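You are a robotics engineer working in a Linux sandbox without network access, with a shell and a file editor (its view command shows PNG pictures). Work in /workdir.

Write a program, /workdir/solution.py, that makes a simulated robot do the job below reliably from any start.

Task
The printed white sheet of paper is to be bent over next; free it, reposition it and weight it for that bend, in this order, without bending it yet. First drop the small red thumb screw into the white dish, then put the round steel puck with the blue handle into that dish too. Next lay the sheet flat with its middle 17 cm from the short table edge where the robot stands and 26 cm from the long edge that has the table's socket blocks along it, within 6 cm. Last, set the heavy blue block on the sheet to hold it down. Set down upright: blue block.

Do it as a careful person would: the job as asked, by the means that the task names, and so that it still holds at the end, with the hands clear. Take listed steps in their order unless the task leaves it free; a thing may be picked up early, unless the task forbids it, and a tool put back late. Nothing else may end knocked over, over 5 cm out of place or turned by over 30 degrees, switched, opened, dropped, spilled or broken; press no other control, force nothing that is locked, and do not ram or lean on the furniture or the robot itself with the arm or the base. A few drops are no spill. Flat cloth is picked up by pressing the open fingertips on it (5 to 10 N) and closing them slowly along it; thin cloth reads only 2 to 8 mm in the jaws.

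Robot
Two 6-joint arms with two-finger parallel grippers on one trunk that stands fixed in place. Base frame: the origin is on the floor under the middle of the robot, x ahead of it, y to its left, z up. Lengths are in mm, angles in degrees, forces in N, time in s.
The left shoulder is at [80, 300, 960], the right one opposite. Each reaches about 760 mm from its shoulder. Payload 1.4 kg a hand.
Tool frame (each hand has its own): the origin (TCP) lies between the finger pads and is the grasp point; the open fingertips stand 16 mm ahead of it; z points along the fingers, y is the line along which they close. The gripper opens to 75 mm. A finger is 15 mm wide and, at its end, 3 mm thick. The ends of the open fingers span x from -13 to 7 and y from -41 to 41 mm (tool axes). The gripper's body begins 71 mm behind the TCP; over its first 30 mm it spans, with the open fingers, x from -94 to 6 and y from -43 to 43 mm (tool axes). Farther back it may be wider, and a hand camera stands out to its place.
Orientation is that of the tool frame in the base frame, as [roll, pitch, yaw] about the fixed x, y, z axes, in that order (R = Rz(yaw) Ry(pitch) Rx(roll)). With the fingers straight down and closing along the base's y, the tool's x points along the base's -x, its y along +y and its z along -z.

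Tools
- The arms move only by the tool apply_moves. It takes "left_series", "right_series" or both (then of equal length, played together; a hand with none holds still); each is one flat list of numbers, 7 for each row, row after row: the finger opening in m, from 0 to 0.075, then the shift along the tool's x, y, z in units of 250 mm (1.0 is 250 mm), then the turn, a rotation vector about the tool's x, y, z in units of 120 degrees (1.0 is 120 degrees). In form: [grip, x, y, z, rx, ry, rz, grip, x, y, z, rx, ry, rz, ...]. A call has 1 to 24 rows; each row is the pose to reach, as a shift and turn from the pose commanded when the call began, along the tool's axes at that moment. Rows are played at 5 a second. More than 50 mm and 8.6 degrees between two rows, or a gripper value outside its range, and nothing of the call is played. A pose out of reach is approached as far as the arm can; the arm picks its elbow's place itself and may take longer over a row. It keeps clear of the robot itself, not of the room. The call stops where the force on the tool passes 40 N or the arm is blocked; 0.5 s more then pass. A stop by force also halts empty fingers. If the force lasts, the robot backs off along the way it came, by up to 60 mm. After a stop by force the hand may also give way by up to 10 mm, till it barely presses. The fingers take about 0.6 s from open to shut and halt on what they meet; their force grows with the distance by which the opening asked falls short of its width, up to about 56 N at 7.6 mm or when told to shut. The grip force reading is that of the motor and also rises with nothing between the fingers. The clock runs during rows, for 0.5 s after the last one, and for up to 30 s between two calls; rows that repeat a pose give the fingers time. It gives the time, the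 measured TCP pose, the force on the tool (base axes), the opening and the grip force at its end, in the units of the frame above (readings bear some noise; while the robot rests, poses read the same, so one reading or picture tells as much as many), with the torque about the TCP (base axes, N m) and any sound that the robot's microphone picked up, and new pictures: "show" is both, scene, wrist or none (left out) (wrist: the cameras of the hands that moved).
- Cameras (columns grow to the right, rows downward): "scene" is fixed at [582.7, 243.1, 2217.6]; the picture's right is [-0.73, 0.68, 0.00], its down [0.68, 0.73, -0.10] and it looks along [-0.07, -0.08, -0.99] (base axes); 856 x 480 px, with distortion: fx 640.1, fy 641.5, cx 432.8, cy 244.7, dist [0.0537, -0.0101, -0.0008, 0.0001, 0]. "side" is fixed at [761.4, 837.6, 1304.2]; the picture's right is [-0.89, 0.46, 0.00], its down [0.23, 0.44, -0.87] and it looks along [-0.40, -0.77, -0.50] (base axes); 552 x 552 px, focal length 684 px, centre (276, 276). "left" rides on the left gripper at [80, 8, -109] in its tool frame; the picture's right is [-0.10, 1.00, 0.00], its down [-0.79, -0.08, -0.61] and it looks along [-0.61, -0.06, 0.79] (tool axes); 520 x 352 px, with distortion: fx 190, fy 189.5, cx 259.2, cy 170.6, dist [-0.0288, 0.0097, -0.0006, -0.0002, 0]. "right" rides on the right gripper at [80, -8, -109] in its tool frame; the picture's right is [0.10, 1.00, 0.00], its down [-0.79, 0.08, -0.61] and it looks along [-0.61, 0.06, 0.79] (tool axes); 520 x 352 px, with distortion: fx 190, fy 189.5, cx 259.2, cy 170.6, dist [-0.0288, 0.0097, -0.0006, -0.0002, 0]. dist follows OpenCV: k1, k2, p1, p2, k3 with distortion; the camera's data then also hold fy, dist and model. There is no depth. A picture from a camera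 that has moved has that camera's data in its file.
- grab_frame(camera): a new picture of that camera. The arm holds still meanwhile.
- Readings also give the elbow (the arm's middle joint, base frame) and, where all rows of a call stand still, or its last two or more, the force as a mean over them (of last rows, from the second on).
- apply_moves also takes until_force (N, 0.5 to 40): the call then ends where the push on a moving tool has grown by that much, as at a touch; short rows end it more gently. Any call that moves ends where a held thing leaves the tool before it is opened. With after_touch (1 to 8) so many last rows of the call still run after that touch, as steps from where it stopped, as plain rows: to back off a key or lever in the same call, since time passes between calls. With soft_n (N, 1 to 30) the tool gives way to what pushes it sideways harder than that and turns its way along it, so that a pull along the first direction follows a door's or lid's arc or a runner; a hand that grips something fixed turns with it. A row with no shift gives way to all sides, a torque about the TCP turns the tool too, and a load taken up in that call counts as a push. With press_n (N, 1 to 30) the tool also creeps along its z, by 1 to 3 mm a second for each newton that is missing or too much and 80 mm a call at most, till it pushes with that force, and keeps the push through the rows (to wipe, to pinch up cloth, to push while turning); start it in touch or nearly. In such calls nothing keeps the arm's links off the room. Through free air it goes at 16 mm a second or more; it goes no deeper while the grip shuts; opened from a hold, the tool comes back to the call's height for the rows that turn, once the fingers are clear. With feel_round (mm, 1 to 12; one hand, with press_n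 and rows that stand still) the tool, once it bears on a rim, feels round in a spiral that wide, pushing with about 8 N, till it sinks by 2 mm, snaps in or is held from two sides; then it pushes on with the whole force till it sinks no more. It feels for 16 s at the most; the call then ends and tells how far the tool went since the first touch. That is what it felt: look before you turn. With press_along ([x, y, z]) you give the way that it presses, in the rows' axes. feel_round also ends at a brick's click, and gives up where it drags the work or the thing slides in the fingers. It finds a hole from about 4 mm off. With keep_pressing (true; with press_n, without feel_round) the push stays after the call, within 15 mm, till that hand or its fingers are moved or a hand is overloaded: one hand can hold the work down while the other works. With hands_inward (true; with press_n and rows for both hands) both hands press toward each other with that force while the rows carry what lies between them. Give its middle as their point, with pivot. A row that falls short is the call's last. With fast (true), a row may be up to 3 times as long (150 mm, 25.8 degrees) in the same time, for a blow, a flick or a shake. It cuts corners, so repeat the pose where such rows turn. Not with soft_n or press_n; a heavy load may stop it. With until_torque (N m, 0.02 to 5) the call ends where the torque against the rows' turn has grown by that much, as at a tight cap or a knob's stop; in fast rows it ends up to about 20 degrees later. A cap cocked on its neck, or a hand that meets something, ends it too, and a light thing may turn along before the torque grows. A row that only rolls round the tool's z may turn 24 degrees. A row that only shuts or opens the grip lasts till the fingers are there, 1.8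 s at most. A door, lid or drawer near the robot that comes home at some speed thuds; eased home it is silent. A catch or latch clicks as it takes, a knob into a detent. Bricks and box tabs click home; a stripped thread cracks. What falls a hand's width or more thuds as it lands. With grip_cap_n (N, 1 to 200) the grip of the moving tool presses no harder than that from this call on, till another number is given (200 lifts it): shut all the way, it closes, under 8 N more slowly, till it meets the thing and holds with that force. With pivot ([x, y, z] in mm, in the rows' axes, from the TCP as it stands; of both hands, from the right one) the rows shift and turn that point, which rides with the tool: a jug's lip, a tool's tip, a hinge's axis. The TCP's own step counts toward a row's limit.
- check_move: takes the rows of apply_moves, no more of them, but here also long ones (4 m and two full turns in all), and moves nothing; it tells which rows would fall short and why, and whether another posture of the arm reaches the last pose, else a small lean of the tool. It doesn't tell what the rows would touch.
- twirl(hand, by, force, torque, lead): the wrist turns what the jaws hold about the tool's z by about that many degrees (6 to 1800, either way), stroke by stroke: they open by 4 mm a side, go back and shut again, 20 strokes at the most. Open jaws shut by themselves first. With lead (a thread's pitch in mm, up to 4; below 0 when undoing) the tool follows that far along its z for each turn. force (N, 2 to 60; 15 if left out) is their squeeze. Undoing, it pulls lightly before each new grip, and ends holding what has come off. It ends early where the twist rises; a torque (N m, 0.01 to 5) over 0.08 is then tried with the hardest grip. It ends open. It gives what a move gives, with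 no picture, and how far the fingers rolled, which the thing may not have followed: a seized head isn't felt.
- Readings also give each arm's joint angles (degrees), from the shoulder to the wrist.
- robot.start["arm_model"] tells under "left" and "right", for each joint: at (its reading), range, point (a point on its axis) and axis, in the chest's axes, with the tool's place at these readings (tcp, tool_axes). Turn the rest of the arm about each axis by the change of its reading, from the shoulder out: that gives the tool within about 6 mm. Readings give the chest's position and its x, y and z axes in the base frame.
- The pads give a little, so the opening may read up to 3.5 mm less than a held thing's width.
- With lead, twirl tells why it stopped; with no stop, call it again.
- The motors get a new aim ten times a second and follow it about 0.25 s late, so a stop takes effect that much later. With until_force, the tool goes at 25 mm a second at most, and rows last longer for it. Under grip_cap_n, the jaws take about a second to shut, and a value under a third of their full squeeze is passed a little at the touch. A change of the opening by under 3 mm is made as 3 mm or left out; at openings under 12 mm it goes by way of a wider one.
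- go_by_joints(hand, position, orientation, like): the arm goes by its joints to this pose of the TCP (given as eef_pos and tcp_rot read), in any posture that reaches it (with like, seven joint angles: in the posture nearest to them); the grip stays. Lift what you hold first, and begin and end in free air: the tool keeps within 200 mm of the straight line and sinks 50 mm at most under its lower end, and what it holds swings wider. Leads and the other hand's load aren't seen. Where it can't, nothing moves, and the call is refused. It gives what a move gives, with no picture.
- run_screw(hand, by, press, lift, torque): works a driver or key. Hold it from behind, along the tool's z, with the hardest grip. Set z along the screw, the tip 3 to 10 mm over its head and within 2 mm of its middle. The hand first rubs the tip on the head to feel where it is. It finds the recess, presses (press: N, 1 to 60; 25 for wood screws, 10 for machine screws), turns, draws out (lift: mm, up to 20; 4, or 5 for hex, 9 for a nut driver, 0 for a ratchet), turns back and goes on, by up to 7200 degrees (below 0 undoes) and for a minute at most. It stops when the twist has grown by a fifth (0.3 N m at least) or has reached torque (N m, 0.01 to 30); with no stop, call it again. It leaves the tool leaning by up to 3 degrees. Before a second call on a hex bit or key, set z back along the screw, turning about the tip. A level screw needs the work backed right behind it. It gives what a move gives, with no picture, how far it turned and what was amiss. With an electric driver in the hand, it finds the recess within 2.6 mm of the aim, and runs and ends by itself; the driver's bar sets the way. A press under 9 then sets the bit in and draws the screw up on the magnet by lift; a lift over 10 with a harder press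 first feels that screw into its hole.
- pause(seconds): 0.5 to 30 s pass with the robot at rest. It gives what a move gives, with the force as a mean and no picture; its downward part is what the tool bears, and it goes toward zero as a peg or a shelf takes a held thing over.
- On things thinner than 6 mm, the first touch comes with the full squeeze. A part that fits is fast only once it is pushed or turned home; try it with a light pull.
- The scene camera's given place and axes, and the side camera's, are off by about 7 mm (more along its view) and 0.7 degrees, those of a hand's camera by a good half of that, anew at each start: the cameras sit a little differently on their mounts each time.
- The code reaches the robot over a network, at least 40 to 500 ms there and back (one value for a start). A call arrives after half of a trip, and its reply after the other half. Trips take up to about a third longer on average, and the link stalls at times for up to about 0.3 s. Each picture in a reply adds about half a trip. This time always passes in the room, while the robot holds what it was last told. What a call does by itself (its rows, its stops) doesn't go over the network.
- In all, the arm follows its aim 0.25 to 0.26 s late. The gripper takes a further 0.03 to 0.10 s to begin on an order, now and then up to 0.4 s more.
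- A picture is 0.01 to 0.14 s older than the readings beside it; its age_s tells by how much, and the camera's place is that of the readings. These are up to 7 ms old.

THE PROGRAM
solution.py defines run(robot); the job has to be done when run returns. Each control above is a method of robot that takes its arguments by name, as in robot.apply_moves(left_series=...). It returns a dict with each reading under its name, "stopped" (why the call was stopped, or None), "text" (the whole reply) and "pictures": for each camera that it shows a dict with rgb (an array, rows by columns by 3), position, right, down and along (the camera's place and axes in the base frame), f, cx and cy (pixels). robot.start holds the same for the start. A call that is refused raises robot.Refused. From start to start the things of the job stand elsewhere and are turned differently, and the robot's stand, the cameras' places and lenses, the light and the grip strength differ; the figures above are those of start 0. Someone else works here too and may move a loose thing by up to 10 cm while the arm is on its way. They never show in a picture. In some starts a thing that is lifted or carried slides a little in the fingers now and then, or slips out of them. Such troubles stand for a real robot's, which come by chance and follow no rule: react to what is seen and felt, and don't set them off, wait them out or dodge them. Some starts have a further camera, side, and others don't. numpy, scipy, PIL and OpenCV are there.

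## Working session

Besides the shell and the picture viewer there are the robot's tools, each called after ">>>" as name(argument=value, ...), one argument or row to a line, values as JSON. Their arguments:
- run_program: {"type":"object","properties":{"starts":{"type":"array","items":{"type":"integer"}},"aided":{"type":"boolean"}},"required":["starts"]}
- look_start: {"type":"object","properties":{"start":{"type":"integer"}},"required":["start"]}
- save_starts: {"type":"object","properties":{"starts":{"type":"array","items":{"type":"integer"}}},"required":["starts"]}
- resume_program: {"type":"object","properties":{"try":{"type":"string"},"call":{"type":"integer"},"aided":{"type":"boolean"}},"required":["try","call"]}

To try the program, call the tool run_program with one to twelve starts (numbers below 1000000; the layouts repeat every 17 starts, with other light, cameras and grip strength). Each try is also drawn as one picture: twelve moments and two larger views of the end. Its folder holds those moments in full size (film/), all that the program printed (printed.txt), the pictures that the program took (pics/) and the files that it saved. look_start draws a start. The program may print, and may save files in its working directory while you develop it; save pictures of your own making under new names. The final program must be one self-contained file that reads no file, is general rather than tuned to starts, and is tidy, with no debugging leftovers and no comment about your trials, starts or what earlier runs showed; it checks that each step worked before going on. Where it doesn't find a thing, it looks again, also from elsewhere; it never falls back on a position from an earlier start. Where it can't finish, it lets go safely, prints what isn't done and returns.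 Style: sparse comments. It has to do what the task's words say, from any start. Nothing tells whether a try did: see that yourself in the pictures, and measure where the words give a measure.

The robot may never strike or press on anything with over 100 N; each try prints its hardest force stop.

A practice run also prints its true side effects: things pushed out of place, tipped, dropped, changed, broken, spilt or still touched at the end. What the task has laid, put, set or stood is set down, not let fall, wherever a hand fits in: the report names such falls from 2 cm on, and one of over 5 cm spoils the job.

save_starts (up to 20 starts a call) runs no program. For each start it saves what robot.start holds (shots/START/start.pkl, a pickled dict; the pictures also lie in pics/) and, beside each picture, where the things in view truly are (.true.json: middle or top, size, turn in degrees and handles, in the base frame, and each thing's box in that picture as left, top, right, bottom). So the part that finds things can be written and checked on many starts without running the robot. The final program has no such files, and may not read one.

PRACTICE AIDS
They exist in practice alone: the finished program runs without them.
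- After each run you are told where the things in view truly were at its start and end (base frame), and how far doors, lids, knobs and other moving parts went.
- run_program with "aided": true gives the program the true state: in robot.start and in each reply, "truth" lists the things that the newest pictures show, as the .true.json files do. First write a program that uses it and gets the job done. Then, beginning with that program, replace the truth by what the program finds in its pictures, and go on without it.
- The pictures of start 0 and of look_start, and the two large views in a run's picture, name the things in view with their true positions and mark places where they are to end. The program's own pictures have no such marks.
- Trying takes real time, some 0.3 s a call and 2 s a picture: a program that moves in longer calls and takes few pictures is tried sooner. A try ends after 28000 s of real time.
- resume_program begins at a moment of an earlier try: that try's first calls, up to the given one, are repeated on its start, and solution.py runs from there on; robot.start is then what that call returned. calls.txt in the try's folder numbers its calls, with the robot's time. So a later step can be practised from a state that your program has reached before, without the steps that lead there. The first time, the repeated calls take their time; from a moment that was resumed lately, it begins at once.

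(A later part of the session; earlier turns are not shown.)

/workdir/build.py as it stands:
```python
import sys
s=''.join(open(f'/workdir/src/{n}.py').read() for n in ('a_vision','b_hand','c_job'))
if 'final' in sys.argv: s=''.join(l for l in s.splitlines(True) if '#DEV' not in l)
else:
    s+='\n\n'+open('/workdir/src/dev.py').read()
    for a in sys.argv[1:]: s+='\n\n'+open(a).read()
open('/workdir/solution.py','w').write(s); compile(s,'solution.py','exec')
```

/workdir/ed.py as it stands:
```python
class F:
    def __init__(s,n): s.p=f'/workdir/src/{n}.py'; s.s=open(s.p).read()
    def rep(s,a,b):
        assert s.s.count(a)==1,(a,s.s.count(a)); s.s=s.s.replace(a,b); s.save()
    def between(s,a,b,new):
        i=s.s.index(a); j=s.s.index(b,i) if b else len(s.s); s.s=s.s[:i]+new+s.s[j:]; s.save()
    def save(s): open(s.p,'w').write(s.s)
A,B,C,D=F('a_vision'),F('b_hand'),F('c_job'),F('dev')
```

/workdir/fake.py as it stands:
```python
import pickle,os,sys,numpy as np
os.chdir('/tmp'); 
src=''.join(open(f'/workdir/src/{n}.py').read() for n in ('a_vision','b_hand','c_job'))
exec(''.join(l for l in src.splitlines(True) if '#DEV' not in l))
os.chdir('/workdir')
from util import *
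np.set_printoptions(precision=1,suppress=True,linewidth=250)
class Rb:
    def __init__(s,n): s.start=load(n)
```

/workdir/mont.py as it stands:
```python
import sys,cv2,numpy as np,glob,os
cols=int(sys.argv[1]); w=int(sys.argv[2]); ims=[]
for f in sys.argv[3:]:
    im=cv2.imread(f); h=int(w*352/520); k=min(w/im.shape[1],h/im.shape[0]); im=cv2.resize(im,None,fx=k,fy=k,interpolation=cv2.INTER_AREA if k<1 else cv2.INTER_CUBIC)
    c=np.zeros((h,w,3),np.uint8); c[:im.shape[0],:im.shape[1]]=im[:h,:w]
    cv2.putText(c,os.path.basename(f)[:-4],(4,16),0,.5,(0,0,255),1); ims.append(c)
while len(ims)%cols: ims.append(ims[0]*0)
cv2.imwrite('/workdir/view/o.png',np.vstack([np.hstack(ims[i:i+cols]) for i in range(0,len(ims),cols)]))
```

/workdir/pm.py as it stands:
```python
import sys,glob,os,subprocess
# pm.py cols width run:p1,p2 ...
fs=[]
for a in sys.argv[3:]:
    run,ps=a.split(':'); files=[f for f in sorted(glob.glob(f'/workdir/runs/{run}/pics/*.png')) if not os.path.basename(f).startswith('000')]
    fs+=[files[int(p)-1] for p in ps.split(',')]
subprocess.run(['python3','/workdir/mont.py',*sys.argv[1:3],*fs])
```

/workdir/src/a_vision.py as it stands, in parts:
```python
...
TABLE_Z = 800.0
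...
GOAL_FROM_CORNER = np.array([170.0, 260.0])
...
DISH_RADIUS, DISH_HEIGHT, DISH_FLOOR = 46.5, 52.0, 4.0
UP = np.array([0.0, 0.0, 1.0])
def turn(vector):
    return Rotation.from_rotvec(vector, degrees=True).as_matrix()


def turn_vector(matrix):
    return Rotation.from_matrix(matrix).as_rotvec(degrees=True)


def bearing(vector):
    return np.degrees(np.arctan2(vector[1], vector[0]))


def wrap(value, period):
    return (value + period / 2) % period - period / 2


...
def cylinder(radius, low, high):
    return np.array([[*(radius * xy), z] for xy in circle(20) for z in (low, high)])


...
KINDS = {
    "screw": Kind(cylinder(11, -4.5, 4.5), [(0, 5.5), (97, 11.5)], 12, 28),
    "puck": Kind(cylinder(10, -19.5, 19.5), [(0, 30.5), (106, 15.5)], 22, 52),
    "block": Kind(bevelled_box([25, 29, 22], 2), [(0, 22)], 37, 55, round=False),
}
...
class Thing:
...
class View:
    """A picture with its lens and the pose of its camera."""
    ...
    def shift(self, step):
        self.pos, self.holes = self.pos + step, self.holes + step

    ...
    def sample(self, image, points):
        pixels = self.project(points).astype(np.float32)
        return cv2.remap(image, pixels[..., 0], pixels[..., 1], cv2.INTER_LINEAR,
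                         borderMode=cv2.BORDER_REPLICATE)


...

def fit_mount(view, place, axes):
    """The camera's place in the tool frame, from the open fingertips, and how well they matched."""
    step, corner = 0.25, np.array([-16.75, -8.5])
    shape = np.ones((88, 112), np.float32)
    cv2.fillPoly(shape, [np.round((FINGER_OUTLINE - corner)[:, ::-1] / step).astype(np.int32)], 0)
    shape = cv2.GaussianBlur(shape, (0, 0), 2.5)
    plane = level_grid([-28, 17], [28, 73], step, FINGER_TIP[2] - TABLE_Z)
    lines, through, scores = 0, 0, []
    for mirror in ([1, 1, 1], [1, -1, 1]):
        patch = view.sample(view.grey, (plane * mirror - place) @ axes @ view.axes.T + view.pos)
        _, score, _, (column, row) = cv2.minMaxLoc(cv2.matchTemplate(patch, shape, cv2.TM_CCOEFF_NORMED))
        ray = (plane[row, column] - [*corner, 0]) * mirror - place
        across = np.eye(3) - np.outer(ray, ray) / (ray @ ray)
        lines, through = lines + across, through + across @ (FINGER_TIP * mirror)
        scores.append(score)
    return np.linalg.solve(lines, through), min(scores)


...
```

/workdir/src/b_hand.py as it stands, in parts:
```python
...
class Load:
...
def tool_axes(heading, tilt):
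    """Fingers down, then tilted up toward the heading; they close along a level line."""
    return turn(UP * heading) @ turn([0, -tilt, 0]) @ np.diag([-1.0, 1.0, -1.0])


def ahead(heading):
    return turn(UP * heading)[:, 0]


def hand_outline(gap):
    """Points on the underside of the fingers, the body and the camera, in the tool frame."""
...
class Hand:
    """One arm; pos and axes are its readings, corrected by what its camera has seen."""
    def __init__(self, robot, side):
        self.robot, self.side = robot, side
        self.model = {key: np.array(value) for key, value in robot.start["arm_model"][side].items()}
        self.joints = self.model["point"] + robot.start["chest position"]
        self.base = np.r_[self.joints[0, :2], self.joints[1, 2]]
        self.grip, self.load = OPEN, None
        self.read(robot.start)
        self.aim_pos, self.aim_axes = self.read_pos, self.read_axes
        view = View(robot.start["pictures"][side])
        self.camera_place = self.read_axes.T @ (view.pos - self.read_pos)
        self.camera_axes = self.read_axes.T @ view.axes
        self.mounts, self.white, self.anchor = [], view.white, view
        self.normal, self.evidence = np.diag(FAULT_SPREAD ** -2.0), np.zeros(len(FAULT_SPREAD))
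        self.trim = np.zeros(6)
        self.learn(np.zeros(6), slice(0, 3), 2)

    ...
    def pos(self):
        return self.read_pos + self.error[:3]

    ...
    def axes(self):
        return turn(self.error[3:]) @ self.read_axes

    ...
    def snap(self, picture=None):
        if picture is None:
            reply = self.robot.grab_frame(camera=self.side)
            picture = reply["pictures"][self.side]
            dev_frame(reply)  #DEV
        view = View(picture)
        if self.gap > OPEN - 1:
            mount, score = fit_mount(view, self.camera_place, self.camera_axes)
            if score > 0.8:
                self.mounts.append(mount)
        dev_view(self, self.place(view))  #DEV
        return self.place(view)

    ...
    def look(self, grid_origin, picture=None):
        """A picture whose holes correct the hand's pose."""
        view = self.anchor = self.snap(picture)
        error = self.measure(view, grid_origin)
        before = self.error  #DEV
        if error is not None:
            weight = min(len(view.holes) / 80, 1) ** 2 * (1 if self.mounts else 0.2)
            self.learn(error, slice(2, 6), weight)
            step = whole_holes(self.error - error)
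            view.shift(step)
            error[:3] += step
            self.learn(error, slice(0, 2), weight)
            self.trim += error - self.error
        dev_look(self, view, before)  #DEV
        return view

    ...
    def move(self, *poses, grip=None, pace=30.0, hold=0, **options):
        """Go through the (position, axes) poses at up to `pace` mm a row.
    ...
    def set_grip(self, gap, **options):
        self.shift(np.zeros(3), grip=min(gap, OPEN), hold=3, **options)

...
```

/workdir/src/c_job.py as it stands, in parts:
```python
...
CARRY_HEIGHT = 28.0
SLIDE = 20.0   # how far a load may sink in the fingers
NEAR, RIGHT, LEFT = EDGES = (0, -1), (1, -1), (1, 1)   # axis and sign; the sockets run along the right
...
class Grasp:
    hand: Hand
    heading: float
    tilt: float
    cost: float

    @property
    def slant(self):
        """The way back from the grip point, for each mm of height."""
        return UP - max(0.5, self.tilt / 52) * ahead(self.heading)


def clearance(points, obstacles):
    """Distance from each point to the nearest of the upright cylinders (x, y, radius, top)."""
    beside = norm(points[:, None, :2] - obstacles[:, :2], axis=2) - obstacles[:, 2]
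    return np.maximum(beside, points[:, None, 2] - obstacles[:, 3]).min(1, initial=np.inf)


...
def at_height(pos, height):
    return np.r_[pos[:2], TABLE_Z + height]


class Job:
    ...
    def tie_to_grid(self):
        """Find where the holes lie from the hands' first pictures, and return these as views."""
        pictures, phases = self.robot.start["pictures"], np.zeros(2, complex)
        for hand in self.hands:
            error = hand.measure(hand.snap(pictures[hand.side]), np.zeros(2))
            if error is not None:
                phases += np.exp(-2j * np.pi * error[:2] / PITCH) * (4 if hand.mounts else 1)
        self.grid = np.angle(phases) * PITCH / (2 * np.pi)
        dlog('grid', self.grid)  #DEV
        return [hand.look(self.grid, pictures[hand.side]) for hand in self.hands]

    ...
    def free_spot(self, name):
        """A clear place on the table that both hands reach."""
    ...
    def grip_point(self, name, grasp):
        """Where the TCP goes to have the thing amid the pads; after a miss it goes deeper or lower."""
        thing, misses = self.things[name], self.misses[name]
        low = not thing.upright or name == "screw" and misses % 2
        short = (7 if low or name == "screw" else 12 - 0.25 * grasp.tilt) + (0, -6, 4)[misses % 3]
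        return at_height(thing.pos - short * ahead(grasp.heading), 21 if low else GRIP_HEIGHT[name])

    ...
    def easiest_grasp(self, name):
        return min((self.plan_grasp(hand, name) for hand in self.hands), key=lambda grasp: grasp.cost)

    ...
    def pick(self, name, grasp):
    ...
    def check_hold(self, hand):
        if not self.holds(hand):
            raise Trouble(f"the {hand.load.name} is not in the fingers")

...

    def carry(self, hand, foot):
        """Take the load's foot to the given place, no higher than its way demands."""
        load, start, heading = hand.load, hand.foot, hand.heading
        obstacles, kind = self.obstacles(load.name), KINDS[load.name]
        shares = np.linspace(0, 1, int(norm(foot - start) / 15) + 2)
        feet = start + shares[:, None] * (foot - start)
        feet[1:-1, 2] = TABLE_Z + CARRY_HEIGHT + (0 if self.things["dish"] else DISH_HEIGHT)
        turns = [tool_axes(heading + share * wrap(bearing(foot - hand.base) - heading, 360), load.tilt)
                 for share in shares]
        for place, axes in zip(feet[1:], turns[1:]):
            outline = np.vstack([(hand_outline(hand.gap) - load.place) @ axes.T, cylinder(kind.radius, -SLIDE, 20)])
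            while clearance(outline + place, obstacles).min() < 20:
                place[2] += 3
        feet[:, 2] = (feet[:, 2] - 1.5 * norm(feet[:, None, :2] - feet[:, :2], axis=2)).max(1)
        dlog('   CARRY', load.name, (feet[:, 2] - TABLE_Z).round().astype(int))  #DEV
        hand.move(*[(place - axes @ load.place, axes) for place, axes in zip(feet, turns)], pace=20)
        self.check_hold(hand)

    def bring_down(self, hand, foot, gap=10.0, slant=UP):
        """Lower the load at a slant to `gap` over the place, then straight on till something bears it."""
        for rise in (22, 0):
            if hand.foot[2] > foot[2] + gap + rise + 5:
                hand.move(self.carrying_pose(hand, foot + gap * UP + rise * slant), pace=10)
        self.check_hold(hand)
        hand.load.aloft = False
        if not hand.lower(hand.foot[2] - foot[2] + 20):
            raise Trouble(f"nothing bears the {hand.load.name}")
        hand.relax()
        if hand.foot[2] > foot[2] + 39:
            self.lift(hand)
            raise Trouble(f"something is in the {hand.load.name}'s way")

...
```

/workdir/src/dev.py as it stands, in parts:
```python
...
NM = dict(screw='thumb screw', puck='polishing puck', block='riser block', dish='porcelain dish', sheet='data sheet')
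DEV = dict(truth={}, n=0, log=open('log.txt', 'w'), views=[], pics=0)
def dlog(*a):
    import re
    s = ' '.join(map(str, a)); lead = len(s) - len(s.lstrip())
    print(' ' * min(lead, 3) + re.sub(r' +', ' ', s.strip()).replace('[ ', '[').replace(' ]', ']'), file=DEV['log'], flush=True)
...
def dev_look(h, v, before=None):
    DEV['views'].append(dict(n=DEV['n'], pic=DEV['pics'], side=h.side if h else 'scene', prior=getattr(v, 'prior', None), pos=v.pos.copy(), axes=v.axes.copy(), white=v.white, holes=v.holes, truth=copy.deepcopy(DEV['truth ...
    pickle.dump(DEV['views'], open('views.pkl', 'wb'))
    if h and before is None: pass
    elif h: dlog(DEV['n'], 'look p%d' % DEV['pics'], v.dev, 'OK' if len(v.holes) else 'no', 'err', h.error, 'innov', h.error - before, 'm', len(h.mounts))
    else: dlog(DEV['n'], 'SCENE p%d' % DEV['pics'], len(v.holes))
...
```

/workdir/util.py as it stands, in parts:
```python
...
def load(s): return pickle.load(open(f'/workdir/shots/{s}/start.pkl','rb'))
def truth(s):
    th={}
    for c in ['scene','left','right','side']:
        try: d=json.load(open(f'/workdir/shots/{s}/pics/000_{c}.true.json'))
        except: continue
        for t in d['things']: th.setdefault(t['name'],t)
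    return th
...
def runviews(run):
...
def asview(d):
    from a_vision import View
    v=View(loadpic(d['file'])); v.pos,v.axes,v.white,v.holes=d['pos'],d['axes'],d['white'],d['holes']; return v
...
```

```bash
cd /workdir && cat > t20.py <<'E'
from fake import *
def mk(n):
    job=Job(Rb(n)); T=truth(n)
    c=lambda k:np.array(T[NM[k]]['centre'],float)
    s=c('sheet'); job.edges={NEAR:s[0]-175,RIGHT:s[1]-450,LEFT:s[1]+510}
    job.things=dict(sheet=Thing(job.goal,12),dish=Thing(at_height(c('dish'),51)),screw=Thing(at_height(c('dish')+[15,0,0],9),in_dish=True),puck=Thing(at_height(c('dish')-[13,0,0],34),in_dish=True),block=Thing(at_height(c('block'),22),T[NM['block']]['yaw']))
    return job
if __name__=='__main__':
  for n in range(17):
    job=mk(n)
    g=job.easiest_grasp('block'); h=g.hand; spot=job.free_spot('block')
    h.read_pos=job.grip_point('block',g); h.read_axes=tool_axes(g.heading,g.tilt); h.gap=50
    foot=at_height(job.things['block'].pos,0)
    h.load=Load('block',h.axes.T@(foot-h.pos),g.tilt,foot); h.read_pos=h.read_pos+28*UP
    out=[]
    h.move=lambda *poses,**k: out.extend(p+a@h.load.place for p,a in poses)
    job.carry(h,spot+CARRY_HEIGHT*UP); out=np.array(out)
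    print(n,h.side,g.tilt,'dish',job.things['dish'].pos[:2],'block',foot[:2],'spot',spot[:2],'max',out[:,2].max()-800,'n>50',(out[:,2]>850).sum(),'/',len(out),'mind',norm(out[:,:2]-job.things['dish'].pos[:2],axis=1).min().round())
E
python3 t20.py
```

```text
0 left 42 dish [439. 344.] block [635. 388.] spot [465.  60.] max 40.0 n>50 0 / 26 mind 154.0
1 left 24 dish [430. 302.] block [557. 285.] spot [465.  10.] max 28.0 n>50 0 / 21 mind 126.0
2 left 30 dish [434. 310.] block [627. 351.] spot [465.  10.] max 28.0 n>50 0 / 27 mind 157.0
3 left 24 dish [425. 219.] block [581. 303.] spot [465.  10.] max 28.0 n>50 0 / 23 mind 114.0
4 left 32 dish [463. 220.] block [636. 267.] spot [465.   0.] max 28.0 n>50 0 / 23 mind 120.0
5 left 52 dish [493. 258.] block [713. 319.] spot [515.  10.] max 67.0 n>50 13 / 26 mind 152.0
6 left 30 dish [436. 301.] block [629. 291.] spot [465.   0.] max 28.0 n>50 0 / 24 mind 173.0
7 left 42 dish [487. 299.] block [668. 151.] spot [465.   0.] max 28.0 n>50 0 / 18 mind 227.0
8 left 28 dish [457. 314.] block [619. 357.] spot [465.  10.] max 28.0 n>50 0 / 27 mind 131.0
9 left 32 dish [484. 266.] block [625. 308.] spot [515.  10.] max 28.0 n>50 0 / 23 mind 118.0
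10 left 24 dish [440. 204.] block [601. 199.] spot [465.   0.] max 28.0 n>50 0 / 18 mind 136.0
11 left 34 dish [567. 338.] block [669. 287.] spot [515.  10.] max 28.0 n>50 0 / 23 mind 114.0
12 left 24 dish [505. 337.] block [497. 205.] spot [465.  10.] max 28.0 n>50 0 / 15 mind 132.0
13 left 24 dish [436. 236.] block [584. 250.] spot [465.  10.] max 28.0 n>50 0 / 19 mind 126.0
14 left 26 dish [451. 286.] block [552. 341.] spot [465.  10.] max 94.0 n>50 10 / 24 mind 84.0
15 left 38 dish [466. 339.] block [637. 226.] spot [465.  10.] max 28.0 n>50 0 / 20 mind 204.0
16 left 40 dish [522. 242.] block [670. 297.] spot [465.  10.] max 94.0 n>50 10 / 25 mind 88.0
```

```bash
cd /workdir && python3 - <<'E'
from ed import *
C.between("    def carry(self","    def bring_down",'''    def heights(self, hand, feet, turns):
        """Raise these places of the load's foot till the hand and the load pass clear of all things."""
        obstacles, radius = self.obstacles(hand.load.name), KINDS[hand.load.name].radius
        feet[1:-1, 2] = TABLE_Z + CARRY_HEIGHT + (0 if self.things["dish"] else DISH_HEIGHT)
        for place, axes in zip(feet[1:], turns[1:]):
            outline = np.vstack([(hand_outline(hand.gap) - hand.load.place) @ axes.T, cylinder(radius, -SLIDE, 20)])
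            while clearance(outline + place, obstacles).min() < 20:
                place[2] += 3
        feet[:, 2] = (feet[:, 2] - 1.5 * norm(feet[:, None, :2] - feet[:, :2], axis=2)).max(1)
        return feet

    def carry(self, hand, foot):
        """Take the load's foot to the given place, on whichever of a few arcs stays lowest."""
        way, swing = foot - hand.foot, wrap(bearing(foot - hand.base) - hand.heading, 360)
        shares = np.linspace(0, 1, int(norm(way) / 15) + 2)
        turns = [tool_axes(hand.heading + share * swing, hand.load.tilt) for share in shares]
        line, bulge = hand.foot + np.outer(shares, way), np.outer(shares * (1 - shares), np.cross(UP, way))
        arcs = [self.heights(hand, line + bow * bulge, turns) for bow in (0, 0.3, -0.3, 0.6, -0.6)]
        feet = arcs[np.argmin([arc[:, 2].max() + 2 * rank for rank, arc in enumerate(arcs)])]
        dlog('   CARRY', hand.load.name, [arc is feet for arc in arcs].index(True), (feet[:, 2] - TABLE_Z).round().astype(int))  #DEV
        hand.move(*[(place - axes @ hand.load.place, axes) for place, axes in zip(feet, turns)], pace=20)
        self.check_hold(hand)

''')
C.rep("def heights(","def raised(");C.rep("self.heights(","self.raised(")
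E
python3 t20.py | cut -d']' -f4
```

```text
 max 28.0 n>50 0 / 26 mind 196.0
 max 28.0 n>50 0 / 21 mind 126.0
 max 28.0 n>50 0 / 27 mind 157.0
 max 28.0 n>50 0 / 23 mind 114.0
 max 28.0 n>50 0 / 23 mind 120.0
 max 52.0 n>50 12 / 26 mind 206.0
 max 28.0 n>50 0 / 24 mind 173.0
 max 28.0 n>50 0 / 18 mind 227.0
 max 28.0 n>50 0 / 27 mind 131.0
 max 28.0 n>50 0 / 23 mind 118.0
 max 28.0 n>50 0 / 18 mind 136.0
 max 28.0 n>50 0 / 23 mind 114.0
 max 28.0 n>50 0 / 15 mind 132.0
 max 28.0 n>50 0 / 19 mind 126.0
 max 28.0 n>50 0 / 24 mind 111.0
 max 28.0 n>50 0 / 20 mind 204.0
 max 37.0 n>50 0 / 25 mind 113.0
```

```bash
cd /workdir && cat > t21.py <<'E'
from fake import *
import glob
for n in range(17):
    h=Hand(Rb(n),'left'); p=load(n)['pictures']['left']
    print(n,h.camera_place,turn_vector(h.camera_axes),p['f'],p['rgb'].shape,[ (lambda m:(m[0]-h.camera_place,round(m[1],2)))(fit_mount(View(load(k)['pictures']['left']),h.camera_place,h.camera_axes)) for k in (n,n+17,n+34)])
E
python3 t21.py; python3 pm.py 2 640 017_start43:5,8,9,13
```

```text
0 [  79.1    7.8 -110.7] [-28.5 -31.4  91.7] 190.0 (352, 520, 3) [(array([ 1.9, -5. ,  0.8]), 0.87), (array([ 4.5,  0.1, -3. ]), 0.92), (array([5.7, 0.4, 1.6]), 0.92)]
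1 [  79.3    7.5 -110.5] [-28.5 -31.4  91.7] 190.0 (352, 520, 3) [(array([ 2.7, -1.5,  2.4]), 0.86), (array([-1. ,  1.7,  3.2]), 0.87), (array([ 0.9, -5.6,  4.6]), 0.89)]
2 [  79.     7.6 -110.7] [-28.5 -31.4  91.8] 190.0 (352, 520, 3) [(array([ 4.3,  0.8, -0.2]), 0.85), (array([ 7.8,  2.7, -4. ]), 0.82), (array([ 2.8, -0.1, -0.7]), 0.86)]
3 [  79.2    7.4 -110.8] [-28.6 -31.4  91.9] 190.0 (352, 520, 3) [(array([2.2, 2.3, 2.8]), 0.91), (array([ 2.3, -0.7, -1.1]), 0.92), (array([ 0.1, -0.4,  5.7]), 0.91)]
4 [  78.8    7.6 -110.5] [-28.5 -31.4  91.8] 190.0 (352, 520, 3) [(array([-3.2,  1.3,  5. ]), 0.94), (array([-4. ,  2. ,  2.6]), 0.91), (array([-6.9,  2. ,  5.7]), 0.93)]
5 [  79.2    7.8 -110.5] [-28.5 -31.3  91.7] 190.0 (352, 520, 3) [(array([ 2.8, -3.7, -2.4]), 0.93), (array([-2.4,  3.5,  7.6]), 0.95), (array([ 7. ,  5.4, -1.9]), 0.93)]
6 [  78.8    7.8 -110.6] [-28.5 -31.3  91.7] 190.0 (352, 520, 3) [(array([-2.6, -2. ,  4.2]), 0.79), (array([2.4, 4.2, 4.5]), 0.77), (array([ 3.6, -0.2, -0.3]), 0.84)]
7 [  79.4    7.7 -110.6] [-28.5 -31.4  91.7] 190.0 (352, 520, 3) [(array([-1.6,  3.6,  1.3]), 0.85), (array([ 5. ,  1.4, -1.5]), 0.84), (array([ 0.7,  2.3, -5.6]), 0.8)]
8 [  79.1    7.8 -111. ] [-28.5 -31.3  91.7] 190.0 (352, 520, 3) [(array([-5.5, -0.1,  4. ]), 0.84), (array([-4.9,  1.5,  0.4]), 0.88), (array([2.2, 6.2, 4. ]), 0.83)]
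9 [  79.1    7.7 -110.9] [-28.5 -31.4  91.7] 190.0 (352, 520, 3) [(array([-1.9, -1.7,  8.4]), 0.66), (array([1.3, 3.1, 3.1]), 0.72), (array([ 9.5,  6.3, -2.9]), 0.79)]
10 [  79.2    7.5 -110.6] [-28.5 -31.3  91.8] 190.0 (352, 520, 3) [(array([ 0. , -3.4,  1.9]), 0.87), (array([-5.7, -5. ,  4.9]), 0.86), (array([-6. , -4. ,  2.7]), 0.85)]
11 [  79.1    7.9 -110.8] [-28.4 -31.3  91.8] 190.0 (352, 520, 3) [(array([-6.5, -0.9, 10. ]), 0.62), (array([1.3, 0.4, 9.1]), 0.59), (array([-13.4,   0.2,  19.4]), 0.61)]
12 [  79.2    7.9 -110.5] [-28.4 -31.4  91.9] 190.0 (352, 520, 3) [(array([ 1.3,  0.7, -3.9]), 0.89), (array([ 1.1, -1.1,  1.2]), 0.89), (array([ 4.3, -0.6,  6.7]), 0.87)]
13 [  79.1    7.8 -110.4] [-28.4 -31.4  91.8] 190.0 (352, 520, 3) [(array([0.5, 1.5, 2. ]), 0.91), (array([-5.7, -1.4,  2.8]), 0.93), (array([ 5.7, -0.9, -2.8]), 0.91)]
14 [  79.1    7.8 -110.5] [-28.4 -31.3  91.7] 190.0 (352, 520, 3) [(array([ 2.2,  2.1, -2.2]), 0.87), (array([-2.5, -2.8,  2.7]), 0.89), (array([2.8, 0.1, 3.4]), 0.82)]
15 [  79.2    7.8 -110.9] [-28.5 -31.4  91.7] 190.0 (352, 520, 3) [(array([-4.2, -2.5,  3.2]), 0.81), (array([4.4, 0.9, 0.2]), 0.74), (array([-0.9, -0.9,  3.7]), 0.81)]
16 [  79.2    7.9 -110.9] [-28.5 -31.3  91.9] 190.0 (352, 520, 3) [(array([ 3.2, -1.4, -0.8]), 0.94), (array([2. , 0.1, 1.2]), 0.9), (array([6. , 3.5, 2.9]), 0.89)]
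```

View /workdir/view/o.png

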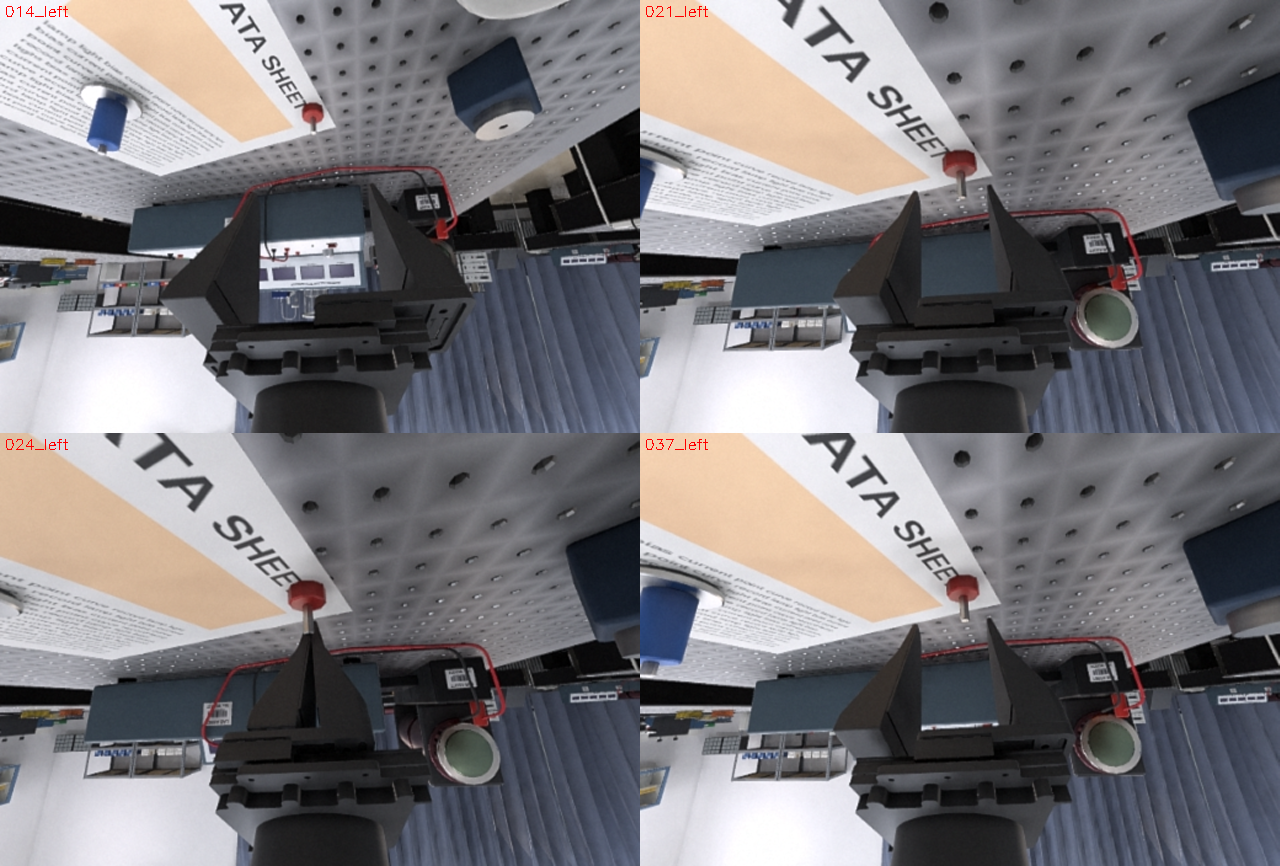

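```bash
cd /workdir && cat > t22.py <<'E'
from fake import *
import glob,sys
rows=[]
for R in sorted(glob.glob('runs/013*')+glob.glob('runs/017*')+['runs/010_start9']):
    run=R[5:]; n=int(run.split('start')[1]); ds=runviews(run)
    for side in ('left','right'):
        h=Hand(Rb(n),side); G=[]; single=[]; mx=[]; mean=[]
        for d in ds:
            if d['side']!=side or d['gap']<74: continue
            v=asview(d); G.append(v.grey); single.append(fit_mount(v,h.camera_place,h.camera_axes))
            v.grey=np.max(G,0); mx.append(fit_mount(v,h.camera_place,h.camera_axes))
            v.grey=np.mean(G,0); mean.append(fit_mount(v,h.camera_place,h.camera_axes))
        good=[m for m,s in single if s>.8]; ref=np.median(good,0) if good else mx[-1][0]
        rows.append([mx[1][1],mx[2][1],mx[-1][1],*(mx[2][0]-ref),*(mx[-1][0]-ref),mean[2][1],mean[-1][1],*(mean[2][0]-ref),*(mean[-1][0]-ref)])
        if max(s for _,s in single[:3])<.83: print(run,side,np.array([s for _,s in single[:5]])*100,np.array([s for _,s in mx[:5]])*100,np.array([s for _,s in mean[:5]])*100,mx[2][0]-ref)
np.set_printoptions(precision=2); print(np.percentile(rows,[0,5,50,95,100],axis=0))
E
python3 t22.py
```

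```text
010_start9 left [66.1 65.8 73.  51.4 56.9] [66.1 87.5 90.3 97.4 97.5] [66.1 64.3 81.4 90.6 92.8] [-0.1 -0.  -0. ]
013_start26 left [72.  65.2 60.1 59.8 64.5] [72.  93.7 93.8 95.8 96. ] [72.  74.6 84.  83.7 83. ] [-0.1 -0.1 -0.2]
017_start43 left [79.4 65.2 57.2 68.  61.1] [79.4 91.  90.3 90.3 88.7] [79.4 78.2 85.9 84.1 81. ] [0.2 0.  0. ]
[[  0.87   0.9    0.85  -0.26  -0.17  -1.38  -0.36  -0.44  -1.4    0.81   0.68  -0.26  -0.23  -0.97  -5.14  -1.01 -11.42]
 [  0.91   0.91   0.89  -0.25  -0.13  -0.64  -0.18  -0.17  -0.72   0.84   0.86  -0.23  -0.19  -0.37  -0.23  -0.21  -0.66]
 [  0.96   0.96   0.95   0.    -0.    -0.01   0.    -0.     0.     0.94   0.96   0.     0.01   0.06   0.     0.    -0.03]
 [  0.98   0.98   0.98   0.22   0.16   0.42   0.33   0.27   0.44   0.97   0.98   0.27   0.13   1.55   0.23   0.13   0.57]
 [  0.98   0.99   0.99   0.33   0.27   0.62   0.47   0.31   1.68   0.97   0.99   0.34   0.27   1.85   2.99   4.02   0.94]]
```

```bash
cd /workdir && python3 - <<'E'
from ed import *
A.rep('''def fit_mount(view, place, axes):
    """The camera's place in the tool frame, from the open fingertips, and how well they matched."""''','''def fit_mount(view, image, place, axes):
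    """The camera's place in the tool frame, from the open fingertips in the image, and how well they matched."""''')
A.rep("patch = view.sample(view.grey, (plane","patch = view.sample(image, (plane")
B.rep("""        self.mounts, self.white, self.anchor = [], view.white, view
""","""        self.mount, self.mount_match, self.brightest = self.camera_place, 0.0, 0.0
        self.white, self.anchor = view.white, view
""")
B.rep("""    @property
    def mount(self):
        return np.median(self.mounts, 0) if self.mounts else self.camera_place

""","")
B.rep("""            mount, score = fit_mount(view, self.camera_place, self.camera_axes)
            if score > 0.8:
                self.mounts.append(mount)
""","""            self.brightest = np.maximum(self.brightest, view.grey)  # only the fingers stay dark in all pictures
            mount, match = fit_mount(view, self.brightest, self.camera_place, self.camera_axes)
            if match > max(self.mount_match, 0.78):
                self.mount, self.mount_match = mount, match
""")
B.rep("(1 if self.mounts else 0.2)","(1 if self.mount_match else 0.2)")
C.rep("(4 if hand.mounts else 1)","(4 if hand.mount_match else 1)")
D.rep("len(h.mounts))","int(h.mount_match * 100))")
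E
grep -n mounts src/*.py
cat > src/inject.py <<'E'
# practice only: tip the screw and the puck over, and misplace the sheet once
_put, _place = Job.put_in_dish, Job.place_sheet
INJ = set()
def put(self, name):
    if name in INJ: return _put(self, name)
    INJ.add(name)
    rng = np.random.default_rng(int(abs(self.robot.start['left_eef_pos'][0]) * 10) + len(name))
    g = self.easiest_grasp(name); hand = g.hand
    self.pick(name, g)
    spot = self.things['sheet'].pos + [rng.uniform(-50, 40), rng.uniform(-90, 110), 0]
    for _ in range(20):
        if clearance(spot[None], self.obstacles(name))[0] > 27: break
        spot = self.things['sheet'].pos + [rng.uniform(-50, 40), rng.uniform(-90, 110), 0]
    self.carry(hand, spot + 40 * UP)
    R = turn(UP * rng.uniform(-40, 40)) @ turn(ahead(hand.heading) * rng.choice([-75, 75]))
    hand.move((at_height(hand.pos, 62), R @ hand.axes))
    hand.set_grip(40); hand.load = None
    hand.shift(UP * 70)
    dlog('INJECTED', name)
def place(self):
    if 'sheet' in INJ: return _place(self)
    INJ.add('sheet')
    rng = np.random.default_rng(int(abs(self.robot.start['left_eef_pos'][1]) * 10))
    keep = GOAL_FROM_CORNER.copy()
    GOAL_FROM_CORNER[:] = self.things['sheet'].pos[:2] - self.corner + 95 * ahead(rng.uniform(0, 360))[:2] * [0.7, 1]
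    self.off_sheets_way = lambda p: 100
    try: _place(self)
    finally: GOAL_FROM_CORNER[:] = keep; del self.off_sheets_way; self.slides = 0
    dlog('INJECTED sheet')
Job.put_in_dish, Job.place_sheet = put, place
E
python3 build.py src/inject.py
```

```text
src/a_vision.py:4:which removes the errors of the camera mounts and of the arms' own readings.
```

>>> run_program(
  starts=[46,47,48,49,50,60],
  aided=true,
)

```text
start 46: the program ran to its end; ended at 409 s after 245 calls; force stops 0; side effects: none; picture: runs/018_start46/film.png
truly, at the start (base frame, mm): thumb screw middle [436.0, 4.0, 814.0], turned 35.0 degrees; porcelain dish middle [505.0, 337.0, 826.0], turned 6.0 degrees; polishing puck middle [577.0, -8.0, 825.0], turned -67.0 degrees; data sheet middle [550.0, 0.0, 800.0], its own corners [[478.0, -167.0, 800.0], [684.0, -123.0, 800.0], [622.0, 167.0, 800.0], [416.0, 123.0, 800.0]], 100% lying open; riser block middle [497.0, 205.0, 827.0], turned -20.0 degrees
truly, at the end (base frame, mm): thumb screw middle [520.0, 338.0, 819.0], turned 67.0 degrees; porcelain dish middle [502.0, 338.0, 826.0], turned 3.0 degrees; polishing puck middle [489.0, 338.0, 833.0], turned -108.0 degrees; data sheet middle [554.0, -185.0, 805.0], its own corners [[478.0, -347.0, 808.0], [684.0, -309.0, 800.0], [623.0, -19.0, 800.0], [421.0, -78.0, 800.0]], 98% lying open; riser block middle [552.0, -187.0, 828.0], turned -168.0 degrees
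truly, parts that move: first detector console clear button slides from 0 (shut) to 3 (open) mm: -0 at the start, -0 to -0 on the way, -0 at the end; first detector console store button slides from 0 (shut) to 3 (open) mm: -0 at the start, -0 to -0 on the way, -0 at the end; first detector console power switch turns from -7 (shut) to 7 (open) degrees: -7 at the start, -7 to -7 on the way, -7 at the end; first detector console bias knob turns from 0 (shut) to 165 (open) degrees: 0 at the start, 0 to 0 on the way, 0 at the end; first detector console lamp knob turns from 0 (shut) to 220 (open) degrees: 0 at the start, 0 to 0 on the way, 0 at the end; first detector console sensor knob turns from 0 (shut) to 165 (open) degrees: 0 at the start, 0 to 0 on the way, 0 at the end
Trouble: the left arm stopped: stopped in row 8 (left hand): the held thing left the tool; the commanded pose is now the measured one
Trouble: the puck is not seen where it was
Trouble: the puck is not in the fingers
The job is done.

start 47: the program ran to its end; ended at 394 s after 262 calls; force stops 0; side effects: none; picture: runs/018_start47/film.png
truly, at the start (base frame, mm): thumb screw middle [607.0, 30.0, 814.0], turned -173.0 degrees; porcelain dish middle [436.0, 236.0, 826.0], turned -172.0 degrees; polishing puck middle [593.0, -103.0, 825.0], turned -147.0 degrees; data sheet middle [550.0, 0.0, 800.0], its own corners [[478.0, -167.0, 800.0], [684.0, -123.0, 800.0], [622.0, 167.0, 800.0], [416.0, 123.0, 800.0]], 100% lying open; riser block middle [584.0, 250.0, 827.0], turned -70.0 degrees
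truly, at the end (base frame, mm): thumb screw middle [453.0, 236.0, 818.0], turned -125.0 degrees; porcelain dish middle [437.0, 236.0, 826.0], turned -172.0 degrees; polishing puck middle [423.0, 237.0, 834.0], turned -103.0 degrees; data sheet middle [552.0, -192.0, 801.0], its own corners [[507.0, -368.0, 800.0], [703.0, -293.0, 800.0], [597.0, -16.0, 801.0], [401.0, -90.0, 800.0]], 100% lying open; riser block middle [548.0, -190.0, 828.0], turned -168.0 degrees
truly, parts that move: first detector console clear button slides from 0 (shut) to 3 (open) mm: -0 at the start, -0 to -0 on the way, -0 at the end; first detector console power switch turns from -7 (shut) to 7 (open) degrees: -7 at the start, -7 to -7 on the way, -7 at the end; first detector console store button slides from 0 (shut) to 3 (open) mm: -0 at the start, -0 to -0 on the way, -0 at the end; first detector console lamp knob turns from 0 (shut) to 220 (open) degrees: 0 at the start, 0 to 0 on the way, 0 at the end; first detector console bias knob turns from 0 (shut) to 165 (open) degrees: 0 at the start, 0 to 0 on the way, 0 at the end; first detector console sensor knob turns from 0 (shut) to 165 (open) degrees: 0 at the start, 0 to 0 on the way, 0 at the end
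Trouble: the hand did not settle at the puck
The job is done.

start 48: the program ran to its end; ended at 397 s after 236 calls; force stops 0; side effects: none; picture: runs/018_start48/film.png
truly, at the start (base frame, mm): thumb screw middle [523.0, 104.0, 814.0], turned -172.0 degrees; porcelain dish middle [451.0, 286.0, 826.0], turned 173.0 degrees; polishing puck middle [596.0, 18.0, 825.0], turned 40.0 degrees; data sheet middle [550.0, 0.0, 800.0], its own corners [[478.0, -167.0, 800.0], [684.0, -123.0, 800.0], [622.0, 167.0, 800.0], [416.0, 123.0, 800.0]], 100% lying open; riser block middle [552.0, 341.0, 827.0], turned -104.0 degrees
truly, at the end (base frame, mm): thumb screw middle [474.0, 295.0, 815.0], turned 71.0 degrees; porcelain dish middle [458.0, 280.0, 826.0], turned 167.0 degrees; polishing puck middle [454.0, 275.0, 821.0], turned 117.0 degrees; data sheet middle [554.0, -194.0, 800.0], its own corners [[487.0, -363.0, 800.0], [691.0, -314.0, 800.0], [621.0, -25.0, 800.0], [417.0, -75.0, 800.0]], 100% lying open; riser block middle [548.0, -194.0, 828.0], turned -168.0 degrees
truly, parts that move: first detector console clear button slides from 0 (shut) to 3 (open) mm: -0 at the start, -0 to -0 on the way, -0 at the end; first detector console power switch turns from -7 (shut) to 7 (open) degrees: -7 at the start, -7 to -7 on the way, -7 at the end; first detector console store button slides from 0 (shut) to 3 (open) mm: -0 at the start, -0 to -0 on the way, -0 at the end; first detector console lamp knob turns from 0 (shut) to 220 (open) degrees: 0 at the start, 0 to 0 on the way, 0 at the end; first detector console bias knob turns from 0 (shut) to 165 (open) degrees: 0 at the start, 0 to 0 on the way, 0 at the end; first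 detector console sensor knob turns from 0 (shut) to 165 (open) degrees: 0 at the start, 0 to 0 on the way, 0 at the end
Trouble: the block is not seen where it was
The job is done.

start 49: the program ran to its end; ended at 322 s after 193 calls; force stops 0; side effects: none; picture: runs/018_start49/film.png
truly, at the start (base frame, mm): thumb screw middle [566.0, 83.0, 814.0], turned -133.0 degrees; porcelain dish middle [466.0, 339.0, 826.0], turned -179.0 degrees; polishing puck middle [528.0, 147.0, 825.0], turned -124.0 degrees; data sheet middle [550.0, 0.0, 800.0], its own corners [[478.0, -167.0, 800.0], [684.0, -123.0, 800.0], [622.0, 167.0, 801.0], [416.0, 123.0, 800.0]], 100% lying open; riser block middle [637.0, 226.0, 827.0], turned -150.0 degrees
truly, at the end (base frame, mm): thumb screw middle [499.0, 342.0, 818.0], turned -38.0 degrees; porcelain dish middle [483.0, 341.0, 826.0], turned 179.0 degrees; polishing puck middle [469.0, 339.0, 834.0], turned -55.0 degrees; data sheet middle [550.0, -194.0, 800.0], its own corners [[483.0, -363.0, 800.0], [687.0, -313.0, 800.0], [616.0, -25.0, 800.0], [412.0, -75.0, 800.0]], 100% lying open; riser block middle [550.0, -193.0, 828.0], turned 102.0 degrees
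truly, parts that move: first detector console clear button slides from 0 (shut) to 3 (open) mm: -0 at the start, -0 to -0 on the way, -0 at the end; first detector console power switch turns from -7 (shut) to 7 (open) degrees: -7 at the start, -7 to -7 on the way, -7 at the end; first detector console store button slides from 0 (shut) to 3 (open) mm: -0 at the start, -0 to -0 on the way, -0 at the end; first detector console lamp knob turns from 0 (shut) to 220 (open) degrees: 0 at the start, 0 to 0 on the way, 0 at the end; first detector console bias knob turns from 0 (shut) to 165 (open) degrees: 0 at the start, 0 to 0 on the way, 0 at the end; first detector console sensor knob turns from 0 (shut) to 165 (open) degrees: 0 at the start, 0 to 0 on the way, 0 at the end
The job is done.

start 50: the program ran to its end; ended at 330 s after 194 calls; force stops 0; side effects: none; picture: runs/018_start50/film.png
truly, at the start (base frame, mm): thumb screw middle [542.0, 95.0, 814.0], turned 149.0 degrees; porcelain dish middle [522.0, 242.0, 826.0], turned -171.0 degrees; polishing puck middle [661.0, 3.0, 825.0], turned 99.0 degrees; data sheet middle [550.0, 0.0, 800.0], its own corners [[478.0, -167.0, 800.0], [684.0, -123.0, 800.0], [622.0, 167.0, 801.0], [416.0, 123.0, 800.0]], 100% lying open; riser block middle [670.0, 297.0, 827.0], turned 91.0 degrees
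truly, at the end (base frame, mm): thumb screw middle [527.0, 270.0, 818.0], turned 179.0 degrees; porcelain dish middle [510.0, 267.0, 826.0], turned -166.0 degrees; polishing puck middle [496.0, 268.0, 834.0], turned 109.0 degrees; data sheet middle [553.0, -192.0, 800.0], its own corners [[489.0, -362.0, 800.0], [692.0, -310.0, 800.0], [618.0, -22.0, 800.0], [415.0, -75.0, 800.0]], 100% lying open; riser block middle [555.0, -192.0, 828.0], turned 11.0 degrees
truly, parts that move: first detector console power switch turns from -7 (shut) to 7 (open) degrees: -7 at the start, -7 to -7 on the way, -7 at the end; first detector console store button slides from 0 (shut) to 3 (open) mm: -0 at the start, -0 to -0 on the way, -0 at the end; first detector console lamp knob turns from 0 (shut) to 220 (open) degrees: 0 at the start, 0 to 0 on the way, 0 at the end; first detector console clear button slides from 0 (shut) to 3 (open) mm: -0 at the start, -0 to -0 on the way, -0 at the end; first detector console bias knob turns from 0 (shut) to 165 (open) degrees: 0 at the start, 0 to 0 on the way, 0 at the end; first detector console sensor knob turns from 0 (shut) to 165 (open) degrees: 0 at the start, 0 to 0 on the way, 0 at the end
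The job is done.

start 60: the program ran to its end; ended at 461 s after 229 calls; force stops 0; side effects: none; picture: runs/018_start60/film.png
truly, at the start (base frame, mm): thumb screw middle [637.0, 146.0, 814.0], turned -50.0 degrees; porcelain dish middle [484.0, 266.0, 826.0], turned -43.0 degrees; polishing puck middle [579.0, -29.0, 825.0], turned -46.0 degrees; data sheet middle [600.0, 0.0, 800.0], its own corners [[528.0, -167.0, 800.0], [734.0, -123.0, 800.0], [672.0, 167.0, 800.0], [466.0, 123.0, 800.0]], 100% lying open; riser block middle [625.0, 308.0, 827.0], turned 131.0 degrees
truly, at the end (base frame, mm): thumb screw middle [503.0, 266.0, 818.0], turned 16.0 degrees; porcelain dish middle [486.0, 266.0, 826.0], turned -43.0 degrees; polishing puck middle [472.0, 267.0, 834.0], turned -63.0 degrees; data sheet middle [600.0, -196.0, 800.0], its own corners [[521.0, -360.0, 800.0], [728.0, -325.0, 800.0], [679.0, -32.0, 800.0], [472.0, -67.0, 800.0]], 100% lying open; riser block middle [598.0, -194.0, 828.0], turned 11.0 degrees
truly, parts that move: first detector console power switch turns from -7 (shut) to 7 (open) degrees: -7 at the start, -7 to -7 on the way, -7 at the end; first detector console store button slides from 0 (shut) to 3 (open) mm: -0 at the start, -0 to -0 on the way, -0 at the end; first detector console lamp knob turns from 0 (shut) to 220 (open) degrees: 0 at the start, 0 to 0 on the way, 0 at the end; first detector console clear button slides from 0 (shut) to 3 (open) mm: -0 at the start, -0 to -0 on the way, -0 at the end; first detector console bias knob turns from 0 (shut) to 165 (open) degrees: 0 at the start, 0 to 0 on the way, 0 at the end; first detector console sensor knob turns from 0 (shut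) to 165 (open) degrees: 0 at the start, 0 to 0 on the way, 0 at the end
Trouble: the left arm stopped: stopped in row 7 (left hand): the held thing left the tool; the commanded pose is now the measured one
Trouble: the right arm stopped: stopped in row 4 (right hand): the held thing left the tool; the commanded pose is now the measured one
The job is done.
```

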